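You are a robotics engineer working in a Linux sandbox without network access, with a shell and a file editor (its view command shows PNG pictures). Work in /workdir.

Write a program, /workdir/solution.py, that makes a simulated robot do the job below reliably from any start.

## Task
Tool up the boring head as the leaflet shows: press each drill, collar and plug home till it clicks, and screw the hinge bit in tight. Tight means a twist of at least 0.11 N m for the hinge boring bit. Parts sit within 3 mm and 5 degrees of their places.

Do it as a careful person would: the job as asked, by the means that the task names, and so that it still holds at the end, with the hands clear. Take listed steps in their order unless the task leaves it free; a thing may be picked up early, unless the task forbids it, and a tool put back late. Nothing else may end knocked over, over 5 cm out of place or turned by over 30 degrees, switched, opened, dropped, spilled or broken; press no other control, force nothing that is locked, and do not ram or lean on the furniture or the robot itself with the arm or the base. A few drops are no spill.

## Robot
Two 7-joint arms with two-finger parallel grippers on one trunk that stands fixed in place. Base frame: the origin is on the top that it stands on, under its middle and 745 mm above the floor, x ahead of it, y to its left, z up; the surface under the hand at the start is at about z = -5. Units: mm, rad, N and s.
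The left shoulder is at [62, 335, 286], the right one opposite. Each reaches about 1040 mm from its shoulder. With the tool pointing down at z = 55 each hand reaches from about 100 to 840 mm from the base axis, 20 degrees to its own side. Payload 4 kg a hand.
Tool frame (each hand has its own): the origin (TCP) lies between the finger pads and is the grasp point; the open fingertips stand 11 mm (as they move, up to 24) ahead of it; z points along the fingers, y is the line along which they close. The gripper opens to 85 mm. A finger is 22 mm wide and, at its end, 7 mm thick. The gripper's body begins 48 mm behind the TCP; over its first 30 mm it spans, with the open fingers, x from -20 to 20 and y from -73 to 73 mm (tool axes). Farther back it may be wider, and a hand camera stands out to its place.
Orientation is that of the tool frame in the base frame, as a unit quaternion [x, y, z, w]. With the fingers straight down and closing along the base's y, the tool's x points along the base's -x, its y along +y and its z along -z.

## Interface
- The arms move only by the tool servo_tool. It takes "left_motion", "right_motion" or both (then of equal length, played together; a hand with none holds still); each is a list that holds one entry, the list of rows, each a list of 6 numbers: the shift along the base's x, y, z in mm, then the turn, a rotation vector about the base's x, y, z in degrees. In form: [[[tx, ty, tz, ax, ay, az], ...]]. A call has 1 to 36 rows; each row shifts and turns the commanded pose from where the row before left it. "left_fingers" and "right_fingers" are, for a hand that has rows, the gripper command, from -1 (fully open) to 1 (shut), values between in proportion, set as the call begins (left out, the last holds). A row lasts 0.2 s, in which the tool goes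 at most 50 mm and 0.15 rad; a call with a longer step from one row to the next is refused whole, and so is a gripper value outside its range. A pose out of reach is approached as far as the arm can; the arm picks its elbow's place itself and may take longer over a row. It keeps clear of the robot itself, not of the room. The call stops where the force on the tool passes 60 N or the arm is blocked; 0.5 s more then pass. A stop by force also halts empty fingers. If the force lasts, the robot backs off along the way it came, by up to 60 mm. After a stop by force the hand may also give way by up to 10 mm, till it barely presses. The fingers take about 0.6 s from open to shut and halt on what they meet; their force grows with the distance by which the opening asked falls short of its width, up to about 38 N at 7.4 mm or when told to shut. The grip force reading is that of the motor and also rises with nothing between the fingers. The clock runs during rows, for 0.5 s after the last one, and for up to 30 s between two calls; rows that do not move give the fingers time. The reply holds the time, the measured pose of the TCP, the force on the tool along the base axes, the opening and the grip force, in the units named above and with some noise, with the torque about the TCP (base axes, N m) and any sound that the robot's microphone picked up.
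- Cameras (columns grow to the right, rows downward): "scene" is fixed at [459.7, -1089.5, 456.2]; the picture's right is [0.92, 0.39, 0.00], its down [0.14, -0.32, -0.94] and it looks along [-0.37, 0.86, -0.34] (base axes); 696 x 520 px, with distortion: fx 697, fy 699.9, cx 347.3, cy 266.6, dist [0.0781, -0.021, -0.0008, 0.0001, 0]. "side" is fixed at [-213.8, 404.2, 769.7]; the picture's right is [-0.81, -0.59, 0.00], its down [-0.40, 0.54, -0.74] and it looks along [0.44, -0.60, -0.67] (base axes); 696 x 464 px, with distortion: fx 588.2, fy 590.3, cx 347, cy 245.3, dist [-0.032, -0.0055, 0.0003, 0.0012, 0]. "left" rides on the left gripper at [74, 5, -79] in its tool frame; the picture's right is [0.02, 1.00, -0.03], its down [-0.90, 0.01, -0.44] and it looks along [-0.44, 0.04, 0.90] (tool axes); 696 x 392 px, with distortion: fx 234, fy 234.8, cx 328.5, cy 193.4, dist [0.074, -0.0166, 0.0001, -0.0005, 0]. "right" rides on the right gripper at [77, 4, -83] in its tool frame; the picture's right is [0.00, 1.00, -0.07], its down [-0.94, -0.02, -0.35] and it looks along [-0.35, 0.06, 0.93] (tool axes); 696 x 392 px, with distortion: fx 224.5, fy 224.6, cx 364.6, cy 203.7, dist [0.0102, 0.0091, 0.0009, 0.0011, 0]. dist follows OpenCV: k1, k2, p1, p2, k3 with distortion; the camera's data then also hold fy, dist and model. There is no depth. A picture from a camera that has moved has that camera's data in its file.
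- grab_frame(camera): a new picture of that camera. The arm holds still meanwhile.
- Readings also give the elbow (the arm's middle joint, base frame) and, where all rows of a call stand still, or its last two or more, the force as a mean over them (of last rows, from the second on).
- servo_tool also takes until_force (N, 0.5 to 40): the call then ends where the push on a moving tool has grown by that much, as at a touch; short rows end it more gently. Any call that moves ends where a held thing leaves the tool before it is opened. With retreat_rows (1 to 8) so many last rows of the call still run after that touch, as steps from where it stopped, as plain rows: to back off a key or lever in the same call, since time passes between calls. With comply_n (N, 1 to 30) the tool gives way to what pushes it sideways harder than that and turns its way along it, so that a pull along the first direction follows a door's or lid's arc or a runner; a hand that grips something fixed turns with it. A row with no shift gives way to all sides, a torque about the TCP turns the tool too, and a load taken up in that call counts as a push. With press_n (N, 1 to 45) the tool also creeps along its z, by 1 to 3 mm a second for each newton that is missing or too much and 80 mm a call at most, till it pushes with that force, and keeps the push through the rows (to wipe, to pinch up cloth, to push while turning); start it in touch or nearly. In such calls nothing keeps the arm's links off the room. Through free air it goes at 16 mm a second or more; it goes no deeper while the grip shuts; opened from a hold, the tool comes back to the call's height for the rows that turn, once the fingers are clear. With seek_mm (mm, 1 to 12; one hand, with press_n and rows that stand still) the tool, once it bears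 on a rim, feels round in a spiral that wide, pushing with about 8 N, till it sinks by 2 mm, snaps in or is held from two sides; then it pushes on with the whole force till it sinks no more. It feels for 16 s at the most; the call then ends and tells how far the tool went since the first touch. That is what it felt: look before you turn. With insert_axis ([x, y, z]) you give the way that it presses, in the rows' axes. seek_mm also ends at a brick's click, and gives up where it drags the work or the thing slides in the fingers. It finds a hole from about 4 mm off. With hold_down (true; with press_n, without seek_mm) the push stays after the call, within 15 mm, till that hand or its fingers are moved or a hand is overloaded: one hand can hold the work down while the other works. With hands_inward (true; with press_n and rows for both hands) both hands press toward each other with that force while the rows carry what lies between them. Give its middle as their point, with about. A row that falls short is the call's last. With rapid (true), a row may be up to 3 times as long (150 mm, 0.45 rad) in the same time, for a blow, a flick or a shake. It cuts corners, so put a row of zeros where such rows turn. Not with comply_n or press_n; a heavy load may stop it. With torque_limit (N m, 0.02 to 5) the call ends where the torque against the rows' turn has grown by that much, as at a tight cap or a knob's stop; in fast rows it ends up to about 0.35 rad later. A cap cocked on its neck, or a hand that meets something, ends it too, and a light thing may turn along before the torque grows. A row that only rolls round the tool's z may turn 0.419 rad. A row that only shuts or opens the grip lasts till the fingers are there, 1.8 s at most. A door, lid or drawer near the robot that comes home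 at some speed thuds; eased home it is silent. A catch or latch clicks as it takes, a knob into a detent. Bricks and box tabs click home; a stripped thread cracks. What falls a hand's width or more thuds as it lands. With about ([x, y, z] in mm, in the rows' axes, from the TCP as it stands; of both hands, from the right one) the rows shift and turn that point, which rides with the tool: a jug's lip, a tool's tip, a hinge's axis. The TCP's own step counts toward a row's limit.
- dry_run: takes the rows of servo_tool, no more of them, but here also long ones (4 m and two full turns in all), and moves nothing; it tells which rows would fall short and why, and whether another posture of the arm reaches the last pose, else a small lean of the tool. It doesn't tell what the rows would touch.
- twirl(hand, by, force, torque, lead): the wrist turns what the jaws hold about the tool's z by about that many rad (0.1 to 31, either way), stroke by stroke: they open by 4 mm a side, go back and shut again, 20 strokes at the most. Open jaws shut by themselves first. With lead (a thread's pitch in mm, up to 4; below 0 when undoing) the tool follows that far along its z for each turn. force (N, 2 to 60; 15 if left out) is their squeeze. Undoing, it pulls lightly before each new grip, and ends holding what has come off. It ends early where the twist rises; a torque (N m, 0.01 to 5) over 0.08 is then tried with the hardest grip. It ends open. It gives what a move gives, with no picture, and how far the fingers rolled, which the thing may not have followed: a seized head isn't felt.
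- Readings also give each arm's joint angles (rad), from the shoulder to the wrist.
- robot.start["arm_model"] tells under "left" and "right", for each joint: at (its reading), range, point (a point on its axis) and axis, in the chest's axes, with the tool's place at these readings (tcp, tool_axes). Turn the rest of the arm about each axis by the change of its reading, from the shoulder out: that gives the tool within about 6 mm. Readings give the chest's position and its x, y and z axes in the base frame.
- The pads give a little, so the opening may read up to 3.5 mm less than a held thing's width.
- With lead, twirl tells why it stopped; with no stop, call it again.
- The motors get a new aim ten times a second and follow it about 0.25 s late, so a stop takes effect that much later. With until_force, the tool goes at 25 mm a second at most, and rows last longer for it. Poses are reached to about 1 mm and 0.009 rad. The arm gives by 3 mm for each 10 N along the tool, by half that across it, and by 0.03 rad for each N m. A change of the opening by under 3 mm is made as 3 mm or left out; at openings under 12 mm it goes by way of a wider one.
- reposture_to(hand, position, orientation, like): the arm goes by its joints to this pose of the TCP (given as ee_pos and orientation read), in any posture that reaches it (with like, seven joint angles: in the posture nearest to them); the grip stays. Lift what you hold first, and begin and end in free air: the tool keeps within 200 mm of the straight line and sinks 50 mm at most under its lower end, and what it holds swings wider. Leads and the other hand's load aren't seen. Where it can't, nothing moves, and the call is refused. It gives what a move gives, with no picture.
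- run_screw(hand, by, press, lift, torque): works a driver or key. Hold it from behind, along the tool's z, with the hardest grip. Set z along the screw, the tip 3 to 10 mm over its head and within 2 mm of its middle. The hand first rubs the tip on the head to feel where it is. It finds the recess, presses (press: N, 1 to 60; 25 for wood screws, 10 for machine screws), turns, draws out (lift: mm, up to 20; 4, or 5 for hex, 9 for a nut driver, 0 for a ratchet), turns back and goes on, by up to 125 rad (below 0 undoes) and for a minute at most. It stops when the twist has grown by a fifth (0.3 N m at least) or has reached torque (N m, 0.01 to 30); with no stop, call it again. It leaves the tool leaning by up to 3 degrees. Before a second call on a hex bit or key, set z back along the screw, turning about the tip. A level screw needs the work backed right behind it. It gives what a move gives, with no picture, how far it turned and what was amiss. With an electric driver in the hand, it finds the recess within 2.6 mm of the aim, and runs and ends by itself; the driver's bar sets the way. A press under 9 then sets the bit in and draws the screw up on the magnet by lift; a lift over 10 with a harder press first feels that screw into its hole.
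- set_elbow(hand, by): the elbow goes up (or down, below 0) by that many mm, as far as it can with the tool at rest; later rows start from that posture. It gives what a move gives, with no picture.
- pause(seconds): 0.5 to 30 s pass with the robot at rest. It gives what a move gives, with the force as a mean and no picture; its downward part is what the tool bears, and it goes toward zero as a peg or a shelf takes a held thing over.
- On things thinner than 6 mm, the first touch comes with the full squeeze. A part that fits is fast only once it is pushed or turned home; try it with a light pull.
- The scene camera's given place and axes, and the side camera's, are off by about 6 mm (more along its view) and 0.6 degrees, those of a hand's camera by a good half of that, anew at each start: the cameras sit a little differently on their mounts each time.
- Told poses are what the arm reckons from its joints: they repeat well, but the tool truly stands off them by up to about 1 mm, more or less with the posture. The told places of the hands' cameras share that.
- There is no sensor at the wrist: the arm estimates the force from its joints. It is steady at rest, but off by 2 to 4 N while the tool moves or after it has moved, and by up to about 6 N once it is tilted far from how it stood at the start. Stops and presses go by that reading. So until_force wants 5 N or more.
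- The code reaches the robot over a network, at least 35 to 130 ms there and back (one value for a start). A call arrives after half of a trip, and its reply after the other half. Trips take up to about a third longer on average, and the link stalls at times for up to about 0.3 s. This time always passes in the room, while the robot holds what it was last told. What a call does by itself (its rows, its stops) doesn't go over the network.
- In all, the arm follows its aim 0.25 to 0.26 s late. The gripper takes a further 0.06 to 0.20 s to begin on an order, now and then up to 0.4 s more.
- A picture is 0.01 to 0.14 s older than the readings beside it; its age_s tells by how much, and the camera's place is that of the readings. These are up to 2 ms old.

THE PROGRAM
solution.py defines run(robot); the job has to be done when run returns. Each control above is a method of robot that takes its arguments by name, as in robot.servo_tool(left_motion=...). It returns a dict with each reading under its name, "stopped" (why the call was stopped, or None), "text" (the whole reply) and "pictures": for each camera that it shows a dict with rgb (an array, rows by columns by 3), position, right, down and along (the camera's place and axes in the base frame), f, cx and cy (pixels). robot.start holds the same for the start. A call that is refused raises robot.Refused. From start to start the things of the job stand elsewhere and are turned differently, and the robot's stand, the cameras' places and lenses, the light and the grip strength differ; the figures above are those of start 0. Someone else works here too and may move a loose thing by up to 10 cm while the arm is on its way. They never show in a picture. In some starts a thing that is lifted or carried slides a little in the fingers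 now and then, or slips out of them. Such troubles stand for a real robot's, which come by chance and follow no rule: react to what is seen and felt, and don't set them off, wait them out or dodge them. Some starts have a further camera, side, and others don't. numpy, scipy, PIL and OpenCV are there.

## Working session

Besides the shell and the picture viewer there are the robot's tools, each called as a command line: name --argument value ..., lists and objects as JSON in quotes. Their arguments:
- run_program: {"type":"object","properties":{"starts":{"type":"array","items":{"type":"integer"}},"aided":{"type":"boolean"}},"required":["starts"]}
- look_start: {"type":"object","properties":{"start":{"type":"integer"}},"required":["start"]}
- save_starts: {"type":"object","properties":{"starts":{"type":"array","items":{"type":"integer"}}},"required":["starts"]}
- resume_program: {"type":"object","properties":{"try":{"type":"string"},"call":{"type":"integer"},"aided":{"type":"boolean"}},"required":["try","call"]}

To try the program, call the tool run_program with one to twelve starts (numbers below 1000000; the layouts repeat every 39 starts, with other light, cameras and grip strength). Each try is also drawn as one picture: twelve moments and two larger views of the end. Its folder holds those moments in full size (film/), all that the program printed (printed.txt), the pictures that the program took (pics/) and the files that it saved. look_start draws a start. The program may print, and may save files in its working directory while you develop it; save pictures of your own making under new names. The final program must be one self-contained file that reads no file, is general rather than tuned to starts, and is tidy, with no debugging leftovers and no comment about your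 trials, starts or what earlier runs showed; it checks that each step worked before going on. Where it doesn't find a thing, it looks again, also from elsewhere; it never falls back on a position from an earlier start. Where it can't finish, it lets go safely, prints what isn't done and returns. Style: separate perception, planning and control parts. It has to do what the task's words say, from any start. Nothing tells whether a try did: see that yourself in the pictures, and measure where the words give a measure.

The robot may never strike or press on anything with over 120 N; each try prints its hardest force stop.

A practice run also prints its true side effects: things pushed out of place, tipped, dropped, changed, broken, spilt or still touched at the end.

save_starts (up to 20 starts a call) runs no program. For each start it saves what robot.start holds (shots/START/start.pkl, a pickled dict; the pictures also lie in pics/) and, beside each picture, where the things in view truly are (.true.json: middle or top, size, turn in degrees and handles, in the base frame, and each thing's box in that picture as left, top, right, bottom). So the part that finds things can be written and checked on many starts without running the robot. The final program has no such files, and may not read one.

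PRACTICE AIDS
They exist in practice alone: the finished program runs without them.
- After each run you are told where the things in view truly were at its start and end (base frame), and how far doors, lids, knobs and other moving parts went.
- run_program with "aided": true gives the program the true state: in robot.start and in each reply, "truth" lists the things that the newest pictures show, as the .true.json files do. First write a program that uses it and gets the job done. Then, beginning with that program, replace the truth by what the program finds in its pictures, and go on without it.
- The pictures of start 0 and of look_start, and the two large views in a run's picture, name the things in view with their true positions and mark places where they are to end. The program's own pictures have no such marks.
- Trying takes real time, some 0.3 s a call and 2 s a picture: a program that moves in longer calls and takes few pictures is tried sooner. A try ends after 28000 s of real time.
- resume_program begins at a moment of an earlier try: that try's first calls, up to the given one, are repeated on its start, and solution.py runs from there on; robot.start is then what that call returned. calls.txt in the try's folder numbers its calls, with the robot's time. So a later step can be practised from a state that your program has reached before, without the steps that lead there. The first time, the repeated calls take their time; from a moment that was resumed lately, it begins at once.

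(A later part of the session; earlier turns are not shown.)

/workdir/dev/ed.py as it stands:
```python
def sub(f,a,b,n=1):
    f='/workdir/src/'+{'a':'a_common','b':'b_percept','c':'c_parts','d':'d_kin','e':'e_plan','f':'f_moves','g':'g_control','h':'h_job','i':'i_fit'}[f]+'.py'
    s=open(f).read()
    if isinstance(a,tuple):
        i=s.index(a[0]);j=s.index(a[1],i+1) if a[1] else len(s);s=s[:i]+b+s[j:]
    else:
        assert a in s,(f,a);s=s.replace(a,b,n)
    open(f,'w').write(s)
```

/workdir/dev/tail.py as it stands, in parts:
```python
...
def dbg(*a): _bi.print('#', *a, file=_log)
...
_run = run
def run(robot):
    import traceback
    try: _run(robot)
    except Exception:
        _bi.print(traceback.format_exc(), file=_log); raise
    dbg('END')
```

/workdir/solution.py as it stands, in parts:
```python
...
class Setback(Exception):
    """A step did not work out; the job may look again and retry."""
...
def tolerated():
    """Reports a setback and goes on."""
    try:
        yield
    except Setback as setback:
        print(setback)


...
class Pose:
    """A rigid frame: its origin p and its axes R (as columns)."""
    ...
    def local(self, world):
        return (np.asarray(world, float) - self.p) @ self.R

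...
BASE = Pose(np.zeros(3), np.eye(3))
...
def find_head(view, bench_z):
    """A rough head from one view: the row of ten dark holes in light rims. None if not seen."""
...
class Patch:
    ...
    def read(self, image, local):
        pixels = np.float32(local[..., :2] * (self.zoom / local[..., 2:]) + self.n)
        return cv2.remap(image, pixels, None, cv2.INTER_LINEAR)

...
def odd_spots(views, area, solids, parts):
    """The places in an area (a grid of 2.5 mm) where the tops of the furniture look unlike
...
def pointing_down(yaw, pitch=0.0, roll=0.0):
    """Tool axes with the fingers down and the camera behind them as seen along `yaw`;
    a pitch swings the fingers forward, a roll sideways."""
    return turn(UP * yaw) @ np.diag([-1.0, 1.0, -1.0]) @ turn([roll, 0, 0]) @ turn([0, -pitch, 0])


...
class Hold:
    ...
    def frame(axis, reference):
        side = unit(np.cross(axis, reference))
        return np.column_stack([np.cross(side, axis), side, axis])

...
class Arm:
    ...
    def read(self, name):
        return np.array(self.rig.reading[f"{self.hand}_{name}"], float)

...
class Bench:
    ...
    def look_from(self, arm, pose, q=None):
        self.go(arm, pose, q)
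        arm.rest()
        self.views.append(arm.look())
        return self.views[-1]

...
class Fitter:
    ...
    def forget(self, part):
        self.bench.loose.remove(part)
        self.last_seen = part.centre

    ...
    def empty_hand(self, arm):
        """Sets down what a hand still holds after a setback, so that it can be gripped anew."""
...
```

```bash
cd /workdir; cat src/e_plan.py src/f_moves.py
```

```text
def robot_solids():
    """The robot's mast and the columns of both arms."""
    solids = [Solid.rod([0, 0, -20], [0, 0, 50], 51), Solid.rod([0, 0, 50], [0, 0, 90], 44),
              Solid.box(BASE, [-110, -28, 84], [73, 28, 114]), Solid.rod([-72, 0, 84], [-72, 0, 128], 42),
              Solid.rod([0, 0, 105], [-240, 0, 1030], 19), Solid.rod([-230, 0, 900], [-230, 0, 1150], 130)]
    for y in (330, -330):
        solids += [Solid.box(BASE, [5, y - 55, -20], [115, y + 55, 5]), Solid.rod([60, y, 0], [60, y, 330], 50)]
    return solids


def room_solids(head):
    """The bench that the head is bolted to, the wall behind it, and what stands at its ends."""
    top = -Head.HEIGHT * head.scale
    return [Solid.box(head.frame, low, high) for low, high in (
        ([-1200, -900, top - 200], [1200, 900, top]), ([-1200, 470, -300], [1200, 900, 1500]),
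        ([-1200, -900, -300], [-785, 900, 1500]), ([760, -900, -300], [1200, 900, 1500]))]


@lru_cache
def hand_spheres(opening):
    """The hand as groups of spheres (x, y, z, radius) in the tool frame, with more room allowed
    for the farther they lie from the fingertips."""
    tip, gap = fingertip_reach(opening), opening / 2
    groups = []
    for side in (-1, 1):
        finger = [[x, gap + 3.5, tip - 3.5 - 5 * k, 3.5] for x in (-7.5, -2.5, 2.5, 7.5) for k in range(7)]
        finger += [[x, gap + y, tip, 0] for x in (-11, 0, 11) for y in (0, 7)]
        finger += [[x, gap + 9, tip - 10 - 6 * k, 4.2] for x in (-4, 4) for k in range(5)]
        links = [[x, gap + y, tip - 47, 11] for x in (-8, 8) for y in (10, 25)]
        for share in (0.25, 0.5, 0.75, 1.0):
            for (y0, z0), (y1, z1) in (((gap + 8, tip - 47), (13, -78)), ((gap + 25, tip - 47), (60, -66 - gap / 2))):
                links += [[x, y0 + share * (y1 - y0), z0 + share * (z1 - z0), 9] for x in (-12, 0, 12)]
        groups += [np.array(finger) * [1, side, 1, 1], np.array(links) * [1, side, 1, 1]]
    palm = [[x, y, -57, 10] for x in (-11, 0, 11) for y in (-20, -10, 0, 10, 20)]
    palm += [[0, y, -80, 24] for y in (-24, 0, 24)]
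    body = [[*(26 * heading(a))[:2], -107, 17] for a in np.arange(10) * np.pi / 5]
    body += [[0, 0, z, 45] for z in range(-130, -270, -26)]
    body += [[-46, y, z, 17] for y in (-10, 10) for z in (-95, -112)]
    body += [[58, y, -149, 24] for y in (-32, -11, 11, 32)]
    camera = [[83, y, -95, 23] for y in (-7, 7)] + [[52, 0, -112, 14]]
    return groups + [np.array(g, float) for g in (palm, body, camera)]


def arm_solids(model, q):
    """An arm at rest, as an obstacle for the other one."""
    p, R, points, _ = model.chain(q[None])
    chain = [model.shoulder, points[0, 3], points[0, 5], p[0]]
    return [Solid.rod(a - 50 * unit(b - a), b + 40 * unit(b - a), radius)
            for a, b, radius in zip(chain, chain[1:], (57, 60, 95))]


class Space:
    """Where one arm can go among the solids, with these groups of spheres for its hand and load.
    The low solids concern the hand alone. It keeps away from postures that the robot has refused."""
    TRAVEL_ROOM = 14.0

    def __init__(self, model, solids, low_solids, groups, refused):
        self.model, self.groups, self.refused = model, groups, refused
        self.obstacles = Obstacles(solids + low_solids)
        self.large = Obstacles(solids)
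        self.beyond_shoulder = Obstacles([s for s in solids if norm((s.pose.p - model.shoulder)[:2]) > 5])

    def hand_room(self, poses):
        return self.obstacles.clearance(np.array([t.p for t in poses]), np.array([t.R for t in poses]), self.groups)

    def arm_room(self, q):
        p, R, points, _ = self.model.chain(q)
        shoulder, elbow, wrist = self.model.shoulder, points[:, 3], points[:, 5]
        room = np.full(len(q), Obstacles.FAR)
        for obstacles, a, b, radii in ((self.beyond_shoulder, shoulder, elbow, [66, 60, 56, 56, 56, 60, 66, 72]),
                                       (self.large, elbow, wrist, [66, 58, 50, 48, 50, 58, 62])):
            shares = np.arange(1, len(radii) + 1)[:, None, None] / len(radii)
            distance = obstacles.distances((a + shares * (b - a)).reshape(-1, 3)).min(axis=0)
            room = np.minimum(room, (distance.reshape(len(radii), -1).T - radii).min(axis=1))
        upper = elbow - shoulder
        for *centre, radius in ([0, 0, -10, 55], [0, 0, -90, 70], [75, 0, -115, 45], [0, 0, -180, 45]):
            offset = p + R @ centre - shoulder
            share = np.clip((offset * upper).sum(axis=1) / norm(upper) ** 2, 0, 1)
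            room = np.minimum(room, norm(offset - share[:, None] * upper) - radius - np.where(share < 0.2, 75, 55))
        return room

    def room(self, q):
        p, R, _, _ = self.model.chain(q)
        return np.minimum(self.arm_room(q), self.obstacles.clearance(p, R, self.groups))

    def effort(self, q, near):
        """How little a posture is liked: far from `near`, close to a limit, twisted, or with a low elbow."""
        _, _, points, _ = self.model.chain(q)
        return (norm((q - near) * [1, 1, 1, 1, 0.6, 0.6, 0.4]) + 4 * np.maximum(0.3 - self.model.slack(q), 0)
                + 3 * np.maximum(0.6 - q[:, 3], 0) + 2 * np.clip(0.45 - q[:, 5], 0, 0.5)
                + np.maximum(np.abs(q[:, [2, 4]]) - 1.3, 0).sum(axis=1) + np.maximum(550 - points[:, 3, 2], 0) / 200
                + sum(2.0 * (norm(q - bad) < 0.4) for bad in self.refused))

    def posture_for(self, poses, near):
        """The best posture at the first pose from which the arm can follow all the others,
        and its effort; (None, inf) if there is none."""
        first = q = self.model.postures(poses[0])
        effort = np.zeros(len(q))
        for pose in poses:
            if not len(q):
                break
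            moved, good = self.model.converge(q, pose)
            good &= (self.arm_room(moved) > 4) & (np.abs(moved - q).max(axis=1) < 0.7)
            effort = np.maximum(effort, self.effort(moved, near))
            first, q, effort = first[good], moved[good], effort[good]
        return (first[effort.argmin()], effort.min()) if len(q) else (None, np.inf)

    def path(self, start, goal):
        """Postures that lead from start to goal along clear straight lines in joint space."""
        ends = np.array([start, goal])
        end_room = np.minimum(self.room(ends), self.TRAVEL_ROOM) - 1.5

        def clear(a, b):
            q = np.linspace(a, b, int(norm(b - a) / 0.025) + 2)
            if any(norm(q - bad).min() < min(0.25, 0.7 * norm(ends - bad).min()) for bad in self.refused):
                return False
            needed = np.minimum((end_room + 40 * norm(q[:, None] - ends)).min(axis=1), self.TRAVEL_ROOM)
            return all((self.room(q[k::5]) > needed[k::5]).all() for k in range(min(5, len(q))))

        if clear(start, goal):
            return [goal]
        for height in (200, 260, 330, 400):
            route = [start]
            for q in ends:
                pose = self.model.pose(q)
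                raised, good = self.model.converge(q[None], pose.shifted(UP * max(height - pose.p[2], 0)), 10)
                route += list(raised[good])
            route.append(goal)
            if all(clear(a, b) for a, b in zip(route, route[1:])):
                return self._shortened(route, clear)
        return self._shortened(self._explore(start, goal, clear), clear)

    def _explore(self, start, goal, clear):
        """Grows random trees from both ends until they meet."""
        rng = np.random.default_rng(len(self.refused))
        trees = [[start]], [[goal]]
        bearable = max(self.effort(q[None], q)[0] for q in (start, goal)) + 0.3
        for attempt in range(1200):
            aim = start + rng.random() * (goal - start) + rng.normal(size=7) * (0.25 + attempt / 600)
            if attempt % 2:
                smaller = min(trees, key=len)
                aim = smaller[rng.integers(len(smaller))][-1] + rng.normal(size=7) * 0.25
            aim = np.clip(aim, self.model.low + 0.15, self.model.high - 0.15)
            if self.effort(aim[None], aim)[0] > bearable + attempt / 150 or self.room(aim[None])[0] < self.TRAVEL_ROOM:
                continue
            joined = []
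            for tree in trees:
                for route in sorted(tree, key=lambda r: norm(r[-1] - aim))[:2]:
                    if clear(route[-1], aim):
                        tree.append(route + [aim])
                        joined.append(route)
                        break
            if len(joined) == 2:
                return joined[0] + [aim] + joined[1][::-1]
        raise Setback("no clear way for the arm")

    @staticmethod
    def _shortened(route, clear):
        short, i = [], 0
        while i < len(route) - 1:
            i = next(j for j in range(len(route) - 1, i, -1) if j == i + 1 or clear(route[i], route[j]))
            short.append(route[i])
        return short


def pointing_down(yaw, pitch=0.0, roll=0.0):
    """Tool axes with the fingers down and the camera behind them as seen along `yaw`;
    a pitch swings the fingers forward, a roll sideways."""
    return turn(UP * yaw) @ np.diag([-1.0, 1.0, -1.0]) @ turn([roll, 0, 0]) @ turn([0, -pitch, 0])


CAMERA, SIGHT = np.array([80.0, 0.0, -83.0]), unit([-0.27, 0, 1])


def sighting_pose(target, axes, distance):
    """The tool pose that has a target in the free part of the picture, at this distance."""
    return Pose(target - axes @ (CAMERA + distance * SIGHT), axes)


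@dataclass(eq=False)
class Hold:
    """How a part sits between the fingers: the part in the tool frame and its width there. A "firm"
    hold serves to fit it, a "square" one to turn it over, a "skew" or "spare" one only to carry it
    into the open. In a "push" the fingertips just stand on it."""
    part: Part
    width: float
    cost: float
    kind: str
    down: tuple = (0.0, 0.0, 1.0)

    def spheres(self):
        """The shut hand and its load."""
        load = [[*self.part.at(z), max(r0, r1)] for z0, z1, r0, r1 in self.part.shape.sections
                for z in np.linspace(z0, z1, int((z1 - z0) / r0) + 4)[1:-1]]
        return hand_spheres(self.width) + [np.array(load)]


def square_hold(part, lean, along, past, cost, kind, width=None):
    """The fingers close across the axis and lean against it; their tips are at `along` on the axis
    and `past` beyond it."""
    width = 2 * part.shape.radius if width is None else width
    axis = np.array([np.sin(lean), 0, -np.cos(lean)])
    beyond = np.sign(lean) * np.array([np.cos(lean), 0, np.sin(lean)])
    p = fingertip_reach(width) * UP - along * axis - past * beyond
    return Hold(replace(part, p=p, axis=axis), width, cost, kind)


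def skew_holds(part):
    """Pinches of a lying part between two of its rims or ends."""
    rims = np.array([r * heading(a) + z * UP for a in np.arange(36) * np.pi / 18
                     for z, r in part.shape.corners]) @ axes_about(part.axis).T
    holds = []
    for yaw in np.arctan2(part.axis[1], part.axis[0]) + np.arange(16) * np.pi / 8:
        for pitch in (0, -0.3, 0.3, -0.5, 0.5):
            R = pointing_down(yaw, pitch)
            points = rims @ R
            width = np.ptp(points[:, 1])
            touches = np.array([points[y > y.max() - 0.6].mean(axis=0) for y in (points[:, 1], -points[:, 1])])
            slant = angle_between(touches[0] - touches[1], [0, 1, 0])
            for aside, depth in product((0, -5, 5), (6, 3)):
                shift = np.append([aside, 0] - touches.mean(axis=0)[:2], fingertip_reach(width) - depth - touches[:, 2].max())
                if slant < 0.6 and width < 65 and np.abs(touches[:, 0] + shift[0]).max() < 9.5:
                    cost = 2 + 3 * slant + abs(aside) / 6 + (6 - depth) / 3 + abs(pitch)
                    holds.append(Hold(replace(part, p=shift, axis=part.axis @ R), round(width), cost, "skew", tuple(-R[2])))
    return holds


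def spare_holds(part):
    """Pinches across any section, from any side, for a part that has come to rest awkwardly."""
    shape, holds = part.shape, []
    zs = np.arange(shape.foot + 0.5, shape.top)
    for degrees, along, past in product((0, 22, 45, 68, 90, 112, 135, 158, 180, -22, -45, -68, -90, -112, -135, -158),
                                        np.arange(shape.foot - 3, shape.top + 4, 6), (6, 2.5, -2)):
        hold = square_hold(part, np.radians(degrees + 0.01), along, past, 0, "spare")
        line = hold.part.at(zs[:, None]) - fingertip_reach(hold.width) * UP
        radii = shape.radius_at(zs) * (np.abs(line[:, 0]) < 9.5) * (line[:, 2] < -2) * (line[:, 2] > -35)
        pinched = radii > max(radii.max() - 0.6, 0)
        if pinched.sum() < 5:
            continue
        cost = 2.5 + 12 / pinched.sum() + abs(zs[pinched].mean() - shape.balance) / 20 + 3 / -line[pinched, 2].min()
        hold = square_hold(part, np.radians(degrees + 0.01), along, past, cost, "spare", 2 * radii.max())
        if Obstacles(hold.part.solids()).clearance(np.zeros((1, 3)), np.eye(3)[None], hand_spheres(hold.width + 4))[0] > 1.3:
            holds.append(hold)
    return holds


def holds_for(part):
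    """All ways of holding a part, the best first."""
    return sorted(usual_holds(part) + spare_holds(part), key=lambda hold: hold.cost)


def usual_holds(part):
    """The ways of holding a part by its widest section that suit how it lies."""
    low, high, radius, _ = part.shape.sections[part.shape.sections[:, 2].argmax()]
    middle = max((low + high) / 2, 7)
    if part.upright and part.name == "hinge bit":
        return [square_hold(part, lean, middle - 11 * np.cos(lean), 11 * np.sin(abs(lean)), 8 * abs(lean), "firm")
                for lean in np.radians([0, -10, 10, -20, 20, -28, 28])]
    if part.upright:
        return [square_hold(part, lean, (1.8 if part.name == "collar" else 3.5) + 10 * abs(lean), 0, 8 * abs(lean), "firm")
                for lean in np.radians([0, -10, 10, -20, 20, -28, 28])]
    if part.axis[2] < -0.97:
        return [square_hold(part, lean, part.shape.top - 10, past, -past / 4, "square")
                for past in (-3, -6) for lean in np.radians([-135, 135])]
    holds = skew_holds(part)
    for degrees, shallower in product((45, 38, 53, 90, 70, 110, 130), (0, 3)):
        lean = np.radians(degrees)
        past = min(10 * np.sin(lean), radius - 1.8 - 11 * abs(np.cos(lean))) - shallower
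        along = middle - (3.5 + 0.8 * max(past, 0)) * np.cos(lean)
        if past > -1.6:
            holds += [square_hold(part, side * lean, along, past, shallower / 3, "square") for side in (-1, 1)]
    return sorted(holds, key=lambda hold: hold.cost)


def pushes_for(part):
    """The ways of setting the fingertips on an upright part: on a plug's top, or, astride the
    flute, on a collar or on a drill's shoulder."""
    shape = part.shape
    if part.name == "plug":
        return [square_hold(part, lean, shape.top + 11 * np.sin(abs(lean)), 11 * np.cos(lean), 4 * abs(lean), "push", 0)
                for lean in np.radians([0, -15, 15, -30, 30, -45, 45])]
    height, flute = (shape.top - shape.bore / 2, shape.bore) if shape.bore else shape.sections[-1, ::2]
    return [square_hold(part, lean, height + 5 * abs(lean), 0, 8 * abs(lean), "push", 2 * flute + 3.3)
            for lean in np.radians([0, -10, 10, -20, 20, -28, 28])]


def tool_poses(hold, part, forward):
    """The poses of a downward hand that have the held part at this place."""
    def frame(axis, reference):
        side = unit(np.cross(axis, reference))
        return np.column_stack([np.cross(side, axis), side, axis])

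    standing = abs(part.axis[2]) > 0.97
    in_hand = frame(hold.part.axis, [1, 0, 0] if abs(hold.part.axis[2]) > 0.999 else hold.down)
    in_room = frame(part.axis, forward if standing else -UP)
    rolls = [0] if hold.kind == "skew" else range(0, 360, 15) if abs(part.axis[2]) > 0.4 else [0, -8, 8, -17, 17, -30, 30, -45, 45]
    turns = in_room @ turn(np.radians(rolls)[:, None] * UP) @ in_hand.T
    return [Pose(part.p - R @ hold.part.p, R) for R in turns if R[2, 2] < -0.55]


@dataclass(eq=False)
class Station:
    """A place to put a part: a "seat" in the head or its "thread", a "hole" in a tray, or a "flat" top.
    The part goes into it by `depth`."""
    part: Part
    kind: str
    depth: float = 0.0


@dataclass
class Reach:
    """A tool pose at a part or station, with the free pose and posture from which it is
    approached in a straight line, and the opening that the fingers have room for. At a thread,
    `sweep` is how far the hand can turn from there."""
    pose: Pose
    hover: Pose
    posture: np.ndarray
    opening: float
    cost: float
    sweep: float = 0.0

    @property
    def way(self):
        return unit(self.hover.p - self.pose.p)


@dataclass
class Move:
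    """One hand takes a part and puts it at a station."""
    hand: str
    hold: Hold
    station: Station
    take: Reach
    put: Reach

    @property
    def cost(self):
        return self.hold.cost + self.take.cost + self.put.cost


class Planner:
    """Finds the moves that bring one part to its seat, given each arm's space and posture.
    Grips like the shunned ones are taken only for want of others."""

    def __init__(self, spaces, forward, shunned=()):
        self.spaces, self.forward, self.shunned = spaces, forward, shunned
        self.reach = lru_cache(None)(self._reach)

    @staticmethod
    def _approach(space, hold, part, pose, opening, margin):
        """A free pose from which the hand, with or without the part, gets straight to `pose`."""
        wide, axes = hand_spheres(opening), np.tile(pose.R, (13, 1, 1))
        for way in [UP] + [-pose.R[:, 2]] * bool(not part.upright and pose.R[2, 2] > -0.98):
            line = pose.p + np.arange(12, 157, 12)[:, None] * way
            fingers = space.obstacles.clearance(line, axes, wide[:4] + hand_spheres(hold.width)[:4])
            body = space.obstacles.clearance(line, axes, wide[4:])
            load = space.obstacles.clearance(line, axes, hold.spheres()[-1:])
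            free = np.minimum.reduce([fingers, load, Obstacles(part.solids()).clearance(line, axes, wide)])
            end = 3 + int((np.minimum(free, 18) + 0.3 * np.minimum(body, 18) - 0.1 * np.arange(13))[3:].argmax())
            if np.minimum(fingers, body)[:end + 1].min() > margin and free[end] > 8 and (part.upright or load[1:end].min() > -5):
                return Pose(line[end], pose.R)
        return None

    @staticmethod
    def _sweep(space, part, reach):
        """How far the open hand can go clockwise round the axis of an upright part."""
        q, step = reach.posture[None], np.radians(7.5)
        for angle in np.arange(26) * step:
            pose = reach.pose.turned(turn(-angle * UP), part.p)
            q, good = space.model.converge(q, pose)
            room = min(space.arm_room(q)[0], space.obstacles.clearance(pose.p[None], pose.R[None], hand_spheres(reach.opening))[0])
            if not good[0] or room < 4 or space.model.slack(q)[0] < 0.1 or q[0, 3] < 0.4:
                break
        return angle - step

    def _reach(self, hand, hold, part, drop, margin, turning=False):
        """The best way for a hand to have the part at its place, or up to `drop` above it."""
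        space, near = self.spaces[hand]
        poses = [pose for pose in tool_poses(hold, part, self.forward) if space.model.in_range(pose)]
        if not poses:
            return None
        p, R = np.array([pose.p for pose in poses]), np.array([pose.R for pose in poses])
        room_at, shut = space.obstacles.clearance, hand_spheres(hold.width)
        raised = np.clip(1.5 - room_at(p, R, shut), 0, drop) if drop else np.zeros(len(p))
        p = p + raised[:, None] * UP
        fits = room_at(p, R, shut) > 0.8
        p, R, raised = p[fits], R[fits], raised[fits]
        options = []
        for play in (16, 9) if len(p) else ():
            wide = hand_spheres(hold.width + play)
            room = room_at(p + 3.5 * UP, R, wide + shut[:4]) * (room_at(p, R, wide[:4]) > 0.5)
            cost = 6 / np.maximum(room, 0.1) + raised / 3 + (16 - play) / 7 + 2 * (1 + R[:, 2, 2]) + 3 * np.abs(R[:, 2, 1])
            cost += 0.2 * (1 - R[:, :, 0] @ space.model.pose(near).R[:, 0])
            for pose in self.shunned:
                cost += 3 * ((norm(p - pose.p) < 25) & (norm(rotvec_of(R @ pose.R.T)) < 0.6))
            options += [(cost[i], i, hold.width + play) for i in np.flatnonzero(room > margin)]
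        found, done = [], set()
        for cost, i, opening in sorted(options):
            if not turning and (len(found) == 3 or len(done) == 10):
                break
            pose = Pose(p[i], R[i])
            hover = None if i in done else self._approach(space, hold, part, pose, opening, margin)
            if hover:
                done.add(i)
                line = [hover, pose.shifted((hover.p - pose.p) / 2), pose, pose.shifted(-12 * UP)]
                posture, effort = space.posture_for(line, near)
                if posture is not None:
                    found.append(Reach(pose, hover, posture, opening, cost + effort / 2))
        if turning:
            sweeps = [self._sweep(space, part, reach) for reach in found]
            found = [replace(reach, sweep=sweep, cost=reach.cost + 8 / sweep) for reach, sweep in zip(found, sweeps) if sweep > 0.3 * margin]
        return min(found, key=lambda reach: reach.cost, default=None)

    def put(self, hand, hold, station, margin):
        drop = {"hole": station.depth - 5, "flat": 6.0}.get(station.kind, 0.0)
        return self.reach(hand, hold, station.part, drop, margin, station.kind == "thread")

    def transfer(self, part, holds, station, margin):
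        """The best single move from where a part is to a station, or None."""
        moves = []
        for hold in holds:
            if moves and hold.cost > moves[0].hold.cost + 0.9:
                break
            suits = {"firm": True, "square": station.kind in ("hole", "flat"), "skew": abs(station.part.axis[2]) < 0.97,
                     "spare": station.kind == "flat" and station.part.upright == part.upright}
            if suits[hold.kind] and tool_poses(hold, station.part, self.forward):
                for hand in self.spaces:
                    take = self.reach(hand, hold, part, 0.0, margin)
                    put = take and self.put(hand, hold, station, margin)
                    if put:
                        moves.append(Move(hand, hold, station, take, put))
        return min(moves, key=lambda m: m.cost, default=None)

    def route(self, part, seat, stands, beds):
        """The moves to the seat: straight there, by way of a stand (where the part is upright),
        or by way of a bed (where it lies better than now) and a stand."""
        holds, seat_holds = lru_cache(None)(lambda at: holds_for(at) if at is part else usual_holds(at)), usual_holds(seat.part)

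        @lru_cache(None)
        def search(part, stops, margin):
            if stops == 0:
                move = self.transfer(part, holds(part), seat, margin)
                return [move] if move else None
            routes, usable = [], holds(part)
            if stops > 1:
                usable = list(islice((h for h in usable if any(self.reach(hand, h, part, 0.0, margin) for hand in self.spaces)), 6))
            for station in stands if stops == 1 or part.upright else stands + beds:
                move = self.transfer(part, usable, station, margin)
                rest = move and search(station.part, stops - 1, margin)
                if rest:
                    routes.append([move] + rest)
                if len(routes) == 2:
                    break
            return min(routes, key=lambda moves: sum(m.cost for m in moves), default=None)

        for stops, margin in ((0, 3.5), (1, 3.5), (2, 3.5), (0, 1.0), (1, 1.0), (2, 1.0), (3, 1.0)):
            if any(self.put(hand, hold, seat, margin) for hold in seat_holds for hand in self.spaces):
                moves = search(part, stops, margin)
                if moves:
                    return moves
        raise Setback(f"no way was found to bring the {part.name} to its seat")


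def seat_for(name, shape, head, socket):
    """Where a part belongs: in a socket, or, for a collar, on the body of the drill that is in it."""
    if name == "collar":
        return Station(Part(name, shape, head.sockets[socket] + 22.3 * head.scale * UP, UP), "seat", 40.5 * head.scale)
    return Station(Part(name, shape, head.sockets[socket], UP), "thread" if name == "hinge bit" else "seat", -shape.foot)


def way_stations(part, head, trays, holes, furniture, others):
    """The free places, nearest first, where a part can be stood in a hole, stood on a flat top, or laid down."""
    def free(places, solids, room):
        places = np.reshape(places, (-1, 3))
        clear = Obstacles(solids).distances(places + 10 * UP).min(axis=0) > room
        return list(places[clear])

    def nearest(places):
        return sorted(places, key=lambda p: norm(p - part.p) + norm(p - head.frame.p) / 2)

    holes = nearest(free(holes, others + head.solids(), 20))
    tops = free([tray.frame.world([x, 0, 0]) for tray in trays for x in (-55, 0, 55)], others + head.solids(), 28)
    spots = head.frame.world(grid(range(-520, 521, 80), range(-200, 201, 40), -Head.HEIGHT * head.scale))
    spots = nearest(free(spots, others + [s for s in furniture if s.pose.p[2] > head.bench_z - 50], 60))[::2]
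    slope = 0.0 if part.axis[2] < -0.8 else part.shape.lying_slope
    height = part.shape.height(slope, part.shape.middle)
    axes = [np.cos(slope) * heading(head.yaw + a) + np.sin(slope) * UP for a in np.arange(8) * np.pi / 4]
    return ([Station(replace(part, p=p, axis=UP), "hole", -part.shape.foot) for p in holes if part.name not in STEADY],
            [Station(replace(part, p=p - part.shape.foot * UP, axis=UP), "flat") for p in nearest(tops) + spots[:8]],
            [Station(replace(part, p=p + height * UP - part.shape.middle * axis, axis=axis), "flat")
             for p in spots for axis in axes]
            + [Station(replace(part, p=p + part.shape.top * UP, axis=-UP), "flat") for p in spots if part.axis[2] < -0.8])
```

```bash
cd /workdir; export OMP_NUM_THREADS=1 OPENBLAS_NUM_THREADS=1; cat > /tmp/e.py <<'E'
from ed import sub
sub('h',('        for x, y, yaw in ((290, -170, 0.2)','        raise Setback("the boring head was not found")'),
'''        for x, y, yaw in ((290, -170, 0.2), (230, -210, -0.05), (230, -130, 0.55), (330, -230, 0.0), (330, -130, 0.5),
                          (190, -180, 0.2), (270, -270, -0.25), (400, -180, 0.25), (290, -40, 0.8)):
            with tolerated():
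                head = find_head(self.look_from(arm, Pose(np.array([x, y, 335.0]), pointing_down(yaw))), -5.0)
                if head and head.faces_robot:
                    self.head = head
                    return
''')
sub('b','''    @property
    def sockets(self):''','''    @property
    def faces_robot(self):
        return self.frame.local(BASE.p)[1] < 0

    @property
    def sockets(self):''')
sub('c','(self.zoom / local[..., 2:])','(self.zoom / np.maximum(local[..., 2:], 1))')
sub('c','    odd_spots.last = oddness, weights\n','')
sub('c','    part.note = np.median(warmth), np.median(contrast)\n','')
sub('h',', np.round(part.note, 2))',')')
sub('i','    ATTEMPTS = 24\n','    ATTEMPTS, DEAD_ENDS = 24, 4\n')
sub('i','        self.wound = 0.0\n\n    def fit','        self.wound, self.dead_ends = 0.0, 0\n\n    def fit')
sub('i','''                self.empty_hand(arm)
        raise''','''                self.empty_hand(arm)
            if self.dead_ends == self.DEAD_ENDS:
                break
        raise''')
sub('i','''        except Setback:
            self.forget(part)
            raise
''','''        except Setback:
            self.dead_ends += 1
            self.forget(part)
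            raise
''')
E
PYTHONPATH=dev python3 /tmp/e.py
cat > dev/build.sh <<'E'
cd /workdir
if [ "$1" = final ]; then cat src/*.py | grep -v -E '^\s*(if part: )?dbg\(' > solution.py; else cat src/*.py dev/tail.py $@ > solution.py; fi
python3 -m py_compile solution.py
E
python3 - <<'E'
f='/workdir/dev/tail.py';s=open(f).read()
s=s.replace("""    import traceback
    try: _run(robot)""","""    import traceback, faulthandler
    faulthandler.dump_traceback_later(4800, exit=True, file=_log)
    try: _run(robot)""").replace("    dbg('END')","    faulthandler.cancel_dump_traceback_later()\n    dbg('END')")
open(f,'w').write(s)
E
cat dev/x_drop.py; sh dev/build.sh final; grep -n "dbg" solution.py; python3 -m pyflakes solution.py; cat dev/s.sh; cat dev/summ3.py | head -50
```

```text
# ---- practice: let parts fall on purpose, to exercise the recovery ----
import copy as _copy
_put, _fit = Fitter.bring, Fitter.fit
_drop = {'todo': False, 'k': 0, 'rng': None}
def _snap(bench, tag, **more):
    b = _copy.copy(bench); b.views = []; b.rig = None
    rd = {k: v for k, v in bench.rig.reading.items() if k != 'pictures'}; rd['arm_model'] = bench.rig.robot.start['arm_model']
    d = dict(head=b.head.vector(), leaf=(b.leaflet.frame.p, b.leaflet.frame.R, b.leaflet.scale), trays=[(t.frame.p, t.frame.R) for t in b.trays], holes=b.holes,
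             loose=[(p.name, p.p, p.axis) for p in b.loose], fitted=[(p.name, p.p, p.axis) for p in b.fitted], reading=rd, n=_state['n'], **more)
    _pickle.dump(d, open(f'{tag}_{_state["n"]:04d}.pkl', 'wb'))
def _put2(self, arm, station, reach):
    if _drop['todo']:
        _drop['todo'] = False
        rng = _drop['rng']
        q1 = self.bench.space(arm).path(arm.joints, reach.posture) if self.bench.park(self.rig.other(arm)) is None else None
        qs = np.vstack([np.linspace(a, b, 30) for a, b in zip([arm.joints] + q1, q1)])
        ps = arm.model.chain(qs)[0]; s = np.append(0, np.cumsum(norm(np.diff(ps, axis=0))))
        i = min(int(np.searchsorted(s, rng.uniform(0, min(0.7 * s[-1], 200)))), len(s) - 1); j = min(int(np.searchsorted(s, s[i] + 35)), len(s) - 1)
        arm.travel(q1[:i // 30] + [qs[i]])
        arm.glide(arm.model.pose(qs[j]), 100, **{arm.hand + '_fingers': float(1 - (arm.opening + 12) / 42.5)})
        arm.set_opening(0)
        dbg('DROP', arm.hold.part.name, arm.pose.p)
        _snap(self.bench, 'drop', name=arm.hold.part.name, at=arm.pose.p)
        raise Setback('dropped on purpose')
    return _put(self, arm, station, reach)
def _fit2(self):
    name = self.name; socket = int(norm((self.bench.head.sockets - self.seat.part.p)[:, :2]).argmin())
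    if _drop['rng'] is None: _drop['rng'] = np.random.default_rng(int(abs(self.bench.head.frame.p[0]) * 1000) + SEED)
    if name == 'collar' and not any(norm(p.p - self.bench.head.sockets[socket]) < 1 for p in self.bench.fitted): return
    _drop['todo'] = True
    try:
        _fit(self); dbg('STEP OK', name, socket)
    except Setback as e:
        print('STEP FAILED', name, socket, e)
        _snap(self.bench, 'fail', name=name, socket=socket)
        stuck = [p for p in self.bench.loose if p.name == name and p not in _drop['orig']]
        for p in stuck: self.bench.loose.remove(p); self.bench.fitted.append(p)
        if not stuck: self.bench.fitted.append(Part(name, self.bench.shapes[name], np.array([0, 0, -500.]), UP))
        for arm in self.rig.arms.values():
            if arm.hold: raise
_survey = Bench.survey
def _survey2(self):
    _survey(self); _drop['orig'] = list(self.loose)
Fitter.bring, Fitter.fit, Bench.survey = _put2, _fit2, _survey2
SEED = 1
for d in runs/$1_start*; do echo "== ${d#*start}: $(grep -c . $d/log.txt) refused $(grep -c REFUSED $d/log.txt) seeks $(grep -c 'seek_mm' $d/log.txt) thuds $(grep -c thud $d/log.txt) strokes $(grep '# stroke' $d/log.txt | tail -1 | cut -c10-) $(grep '# touch' $d/log.txt| cut -c3-12|tr '\n' ' ')"; grep '^!!' $d/log.txt | cut -c4-${2:-90} | uniq -c | head -${3:-8} | sed 's/^ *//'; done
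import sys; sys.path.insert(0,'dev')
from summ2 import *
for s in [0,39,78,1,40,79,4,43,5,44,83,1005%39,1005,20001%39,20001,333333,777777]:
    st=pickle.load(open(f'shots/{s}/start.pkl','rb'))
    t=things(s)
    print(s,s%39,len(st['pictures']),len(t),'yaw',t[0]['yaw'],t[0]['size'][2],'; '.join(f"{x['name'][:5]} {[int(v) for v in x['centre']]} t{x['tilt']}" for x in sorted(t,key=lambda x:x['name']) if x['name'][:4] in('blan','hing','bori','thic') or x['tilt']!=0))
import os
from scipy.spatial.transform import Rotation as Rot
rows=[]
for s in os.listdir('shots'):
    st=pickle.load(open(f'shots/{s}/start.pkl','rb'))
    for h in('left','right'):
        R=Rot.from_quat(st[h+'_orientation']).as_matrix();p=st['pictures'][h]
        rows.append([*(R.T@(p['position']-st[h+'_ee_pos'])),*(R.T@p['along']),p['f'],p['cx'],p['cy'],*p['rgb'].shape[:2],p['dist'][0],p['rgb'].mean()])
rows=np.array(rows);np.set_printoptions(suppress=True,precision=2,linewidth=200);print(rows.min(0),rows.max(0),sep='\n')
sc=np.array([[*pickle.load(open(f'shots/{s}/start.pkl','rb'))['pictures']['scene']['position']] for s in range(39)]);print(sc.round().astype(int).tolist())
python3.13: No module named pyflakes
```

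```bash
cd /workdir; sh dev/build.sh
```

```text
(no output)
```

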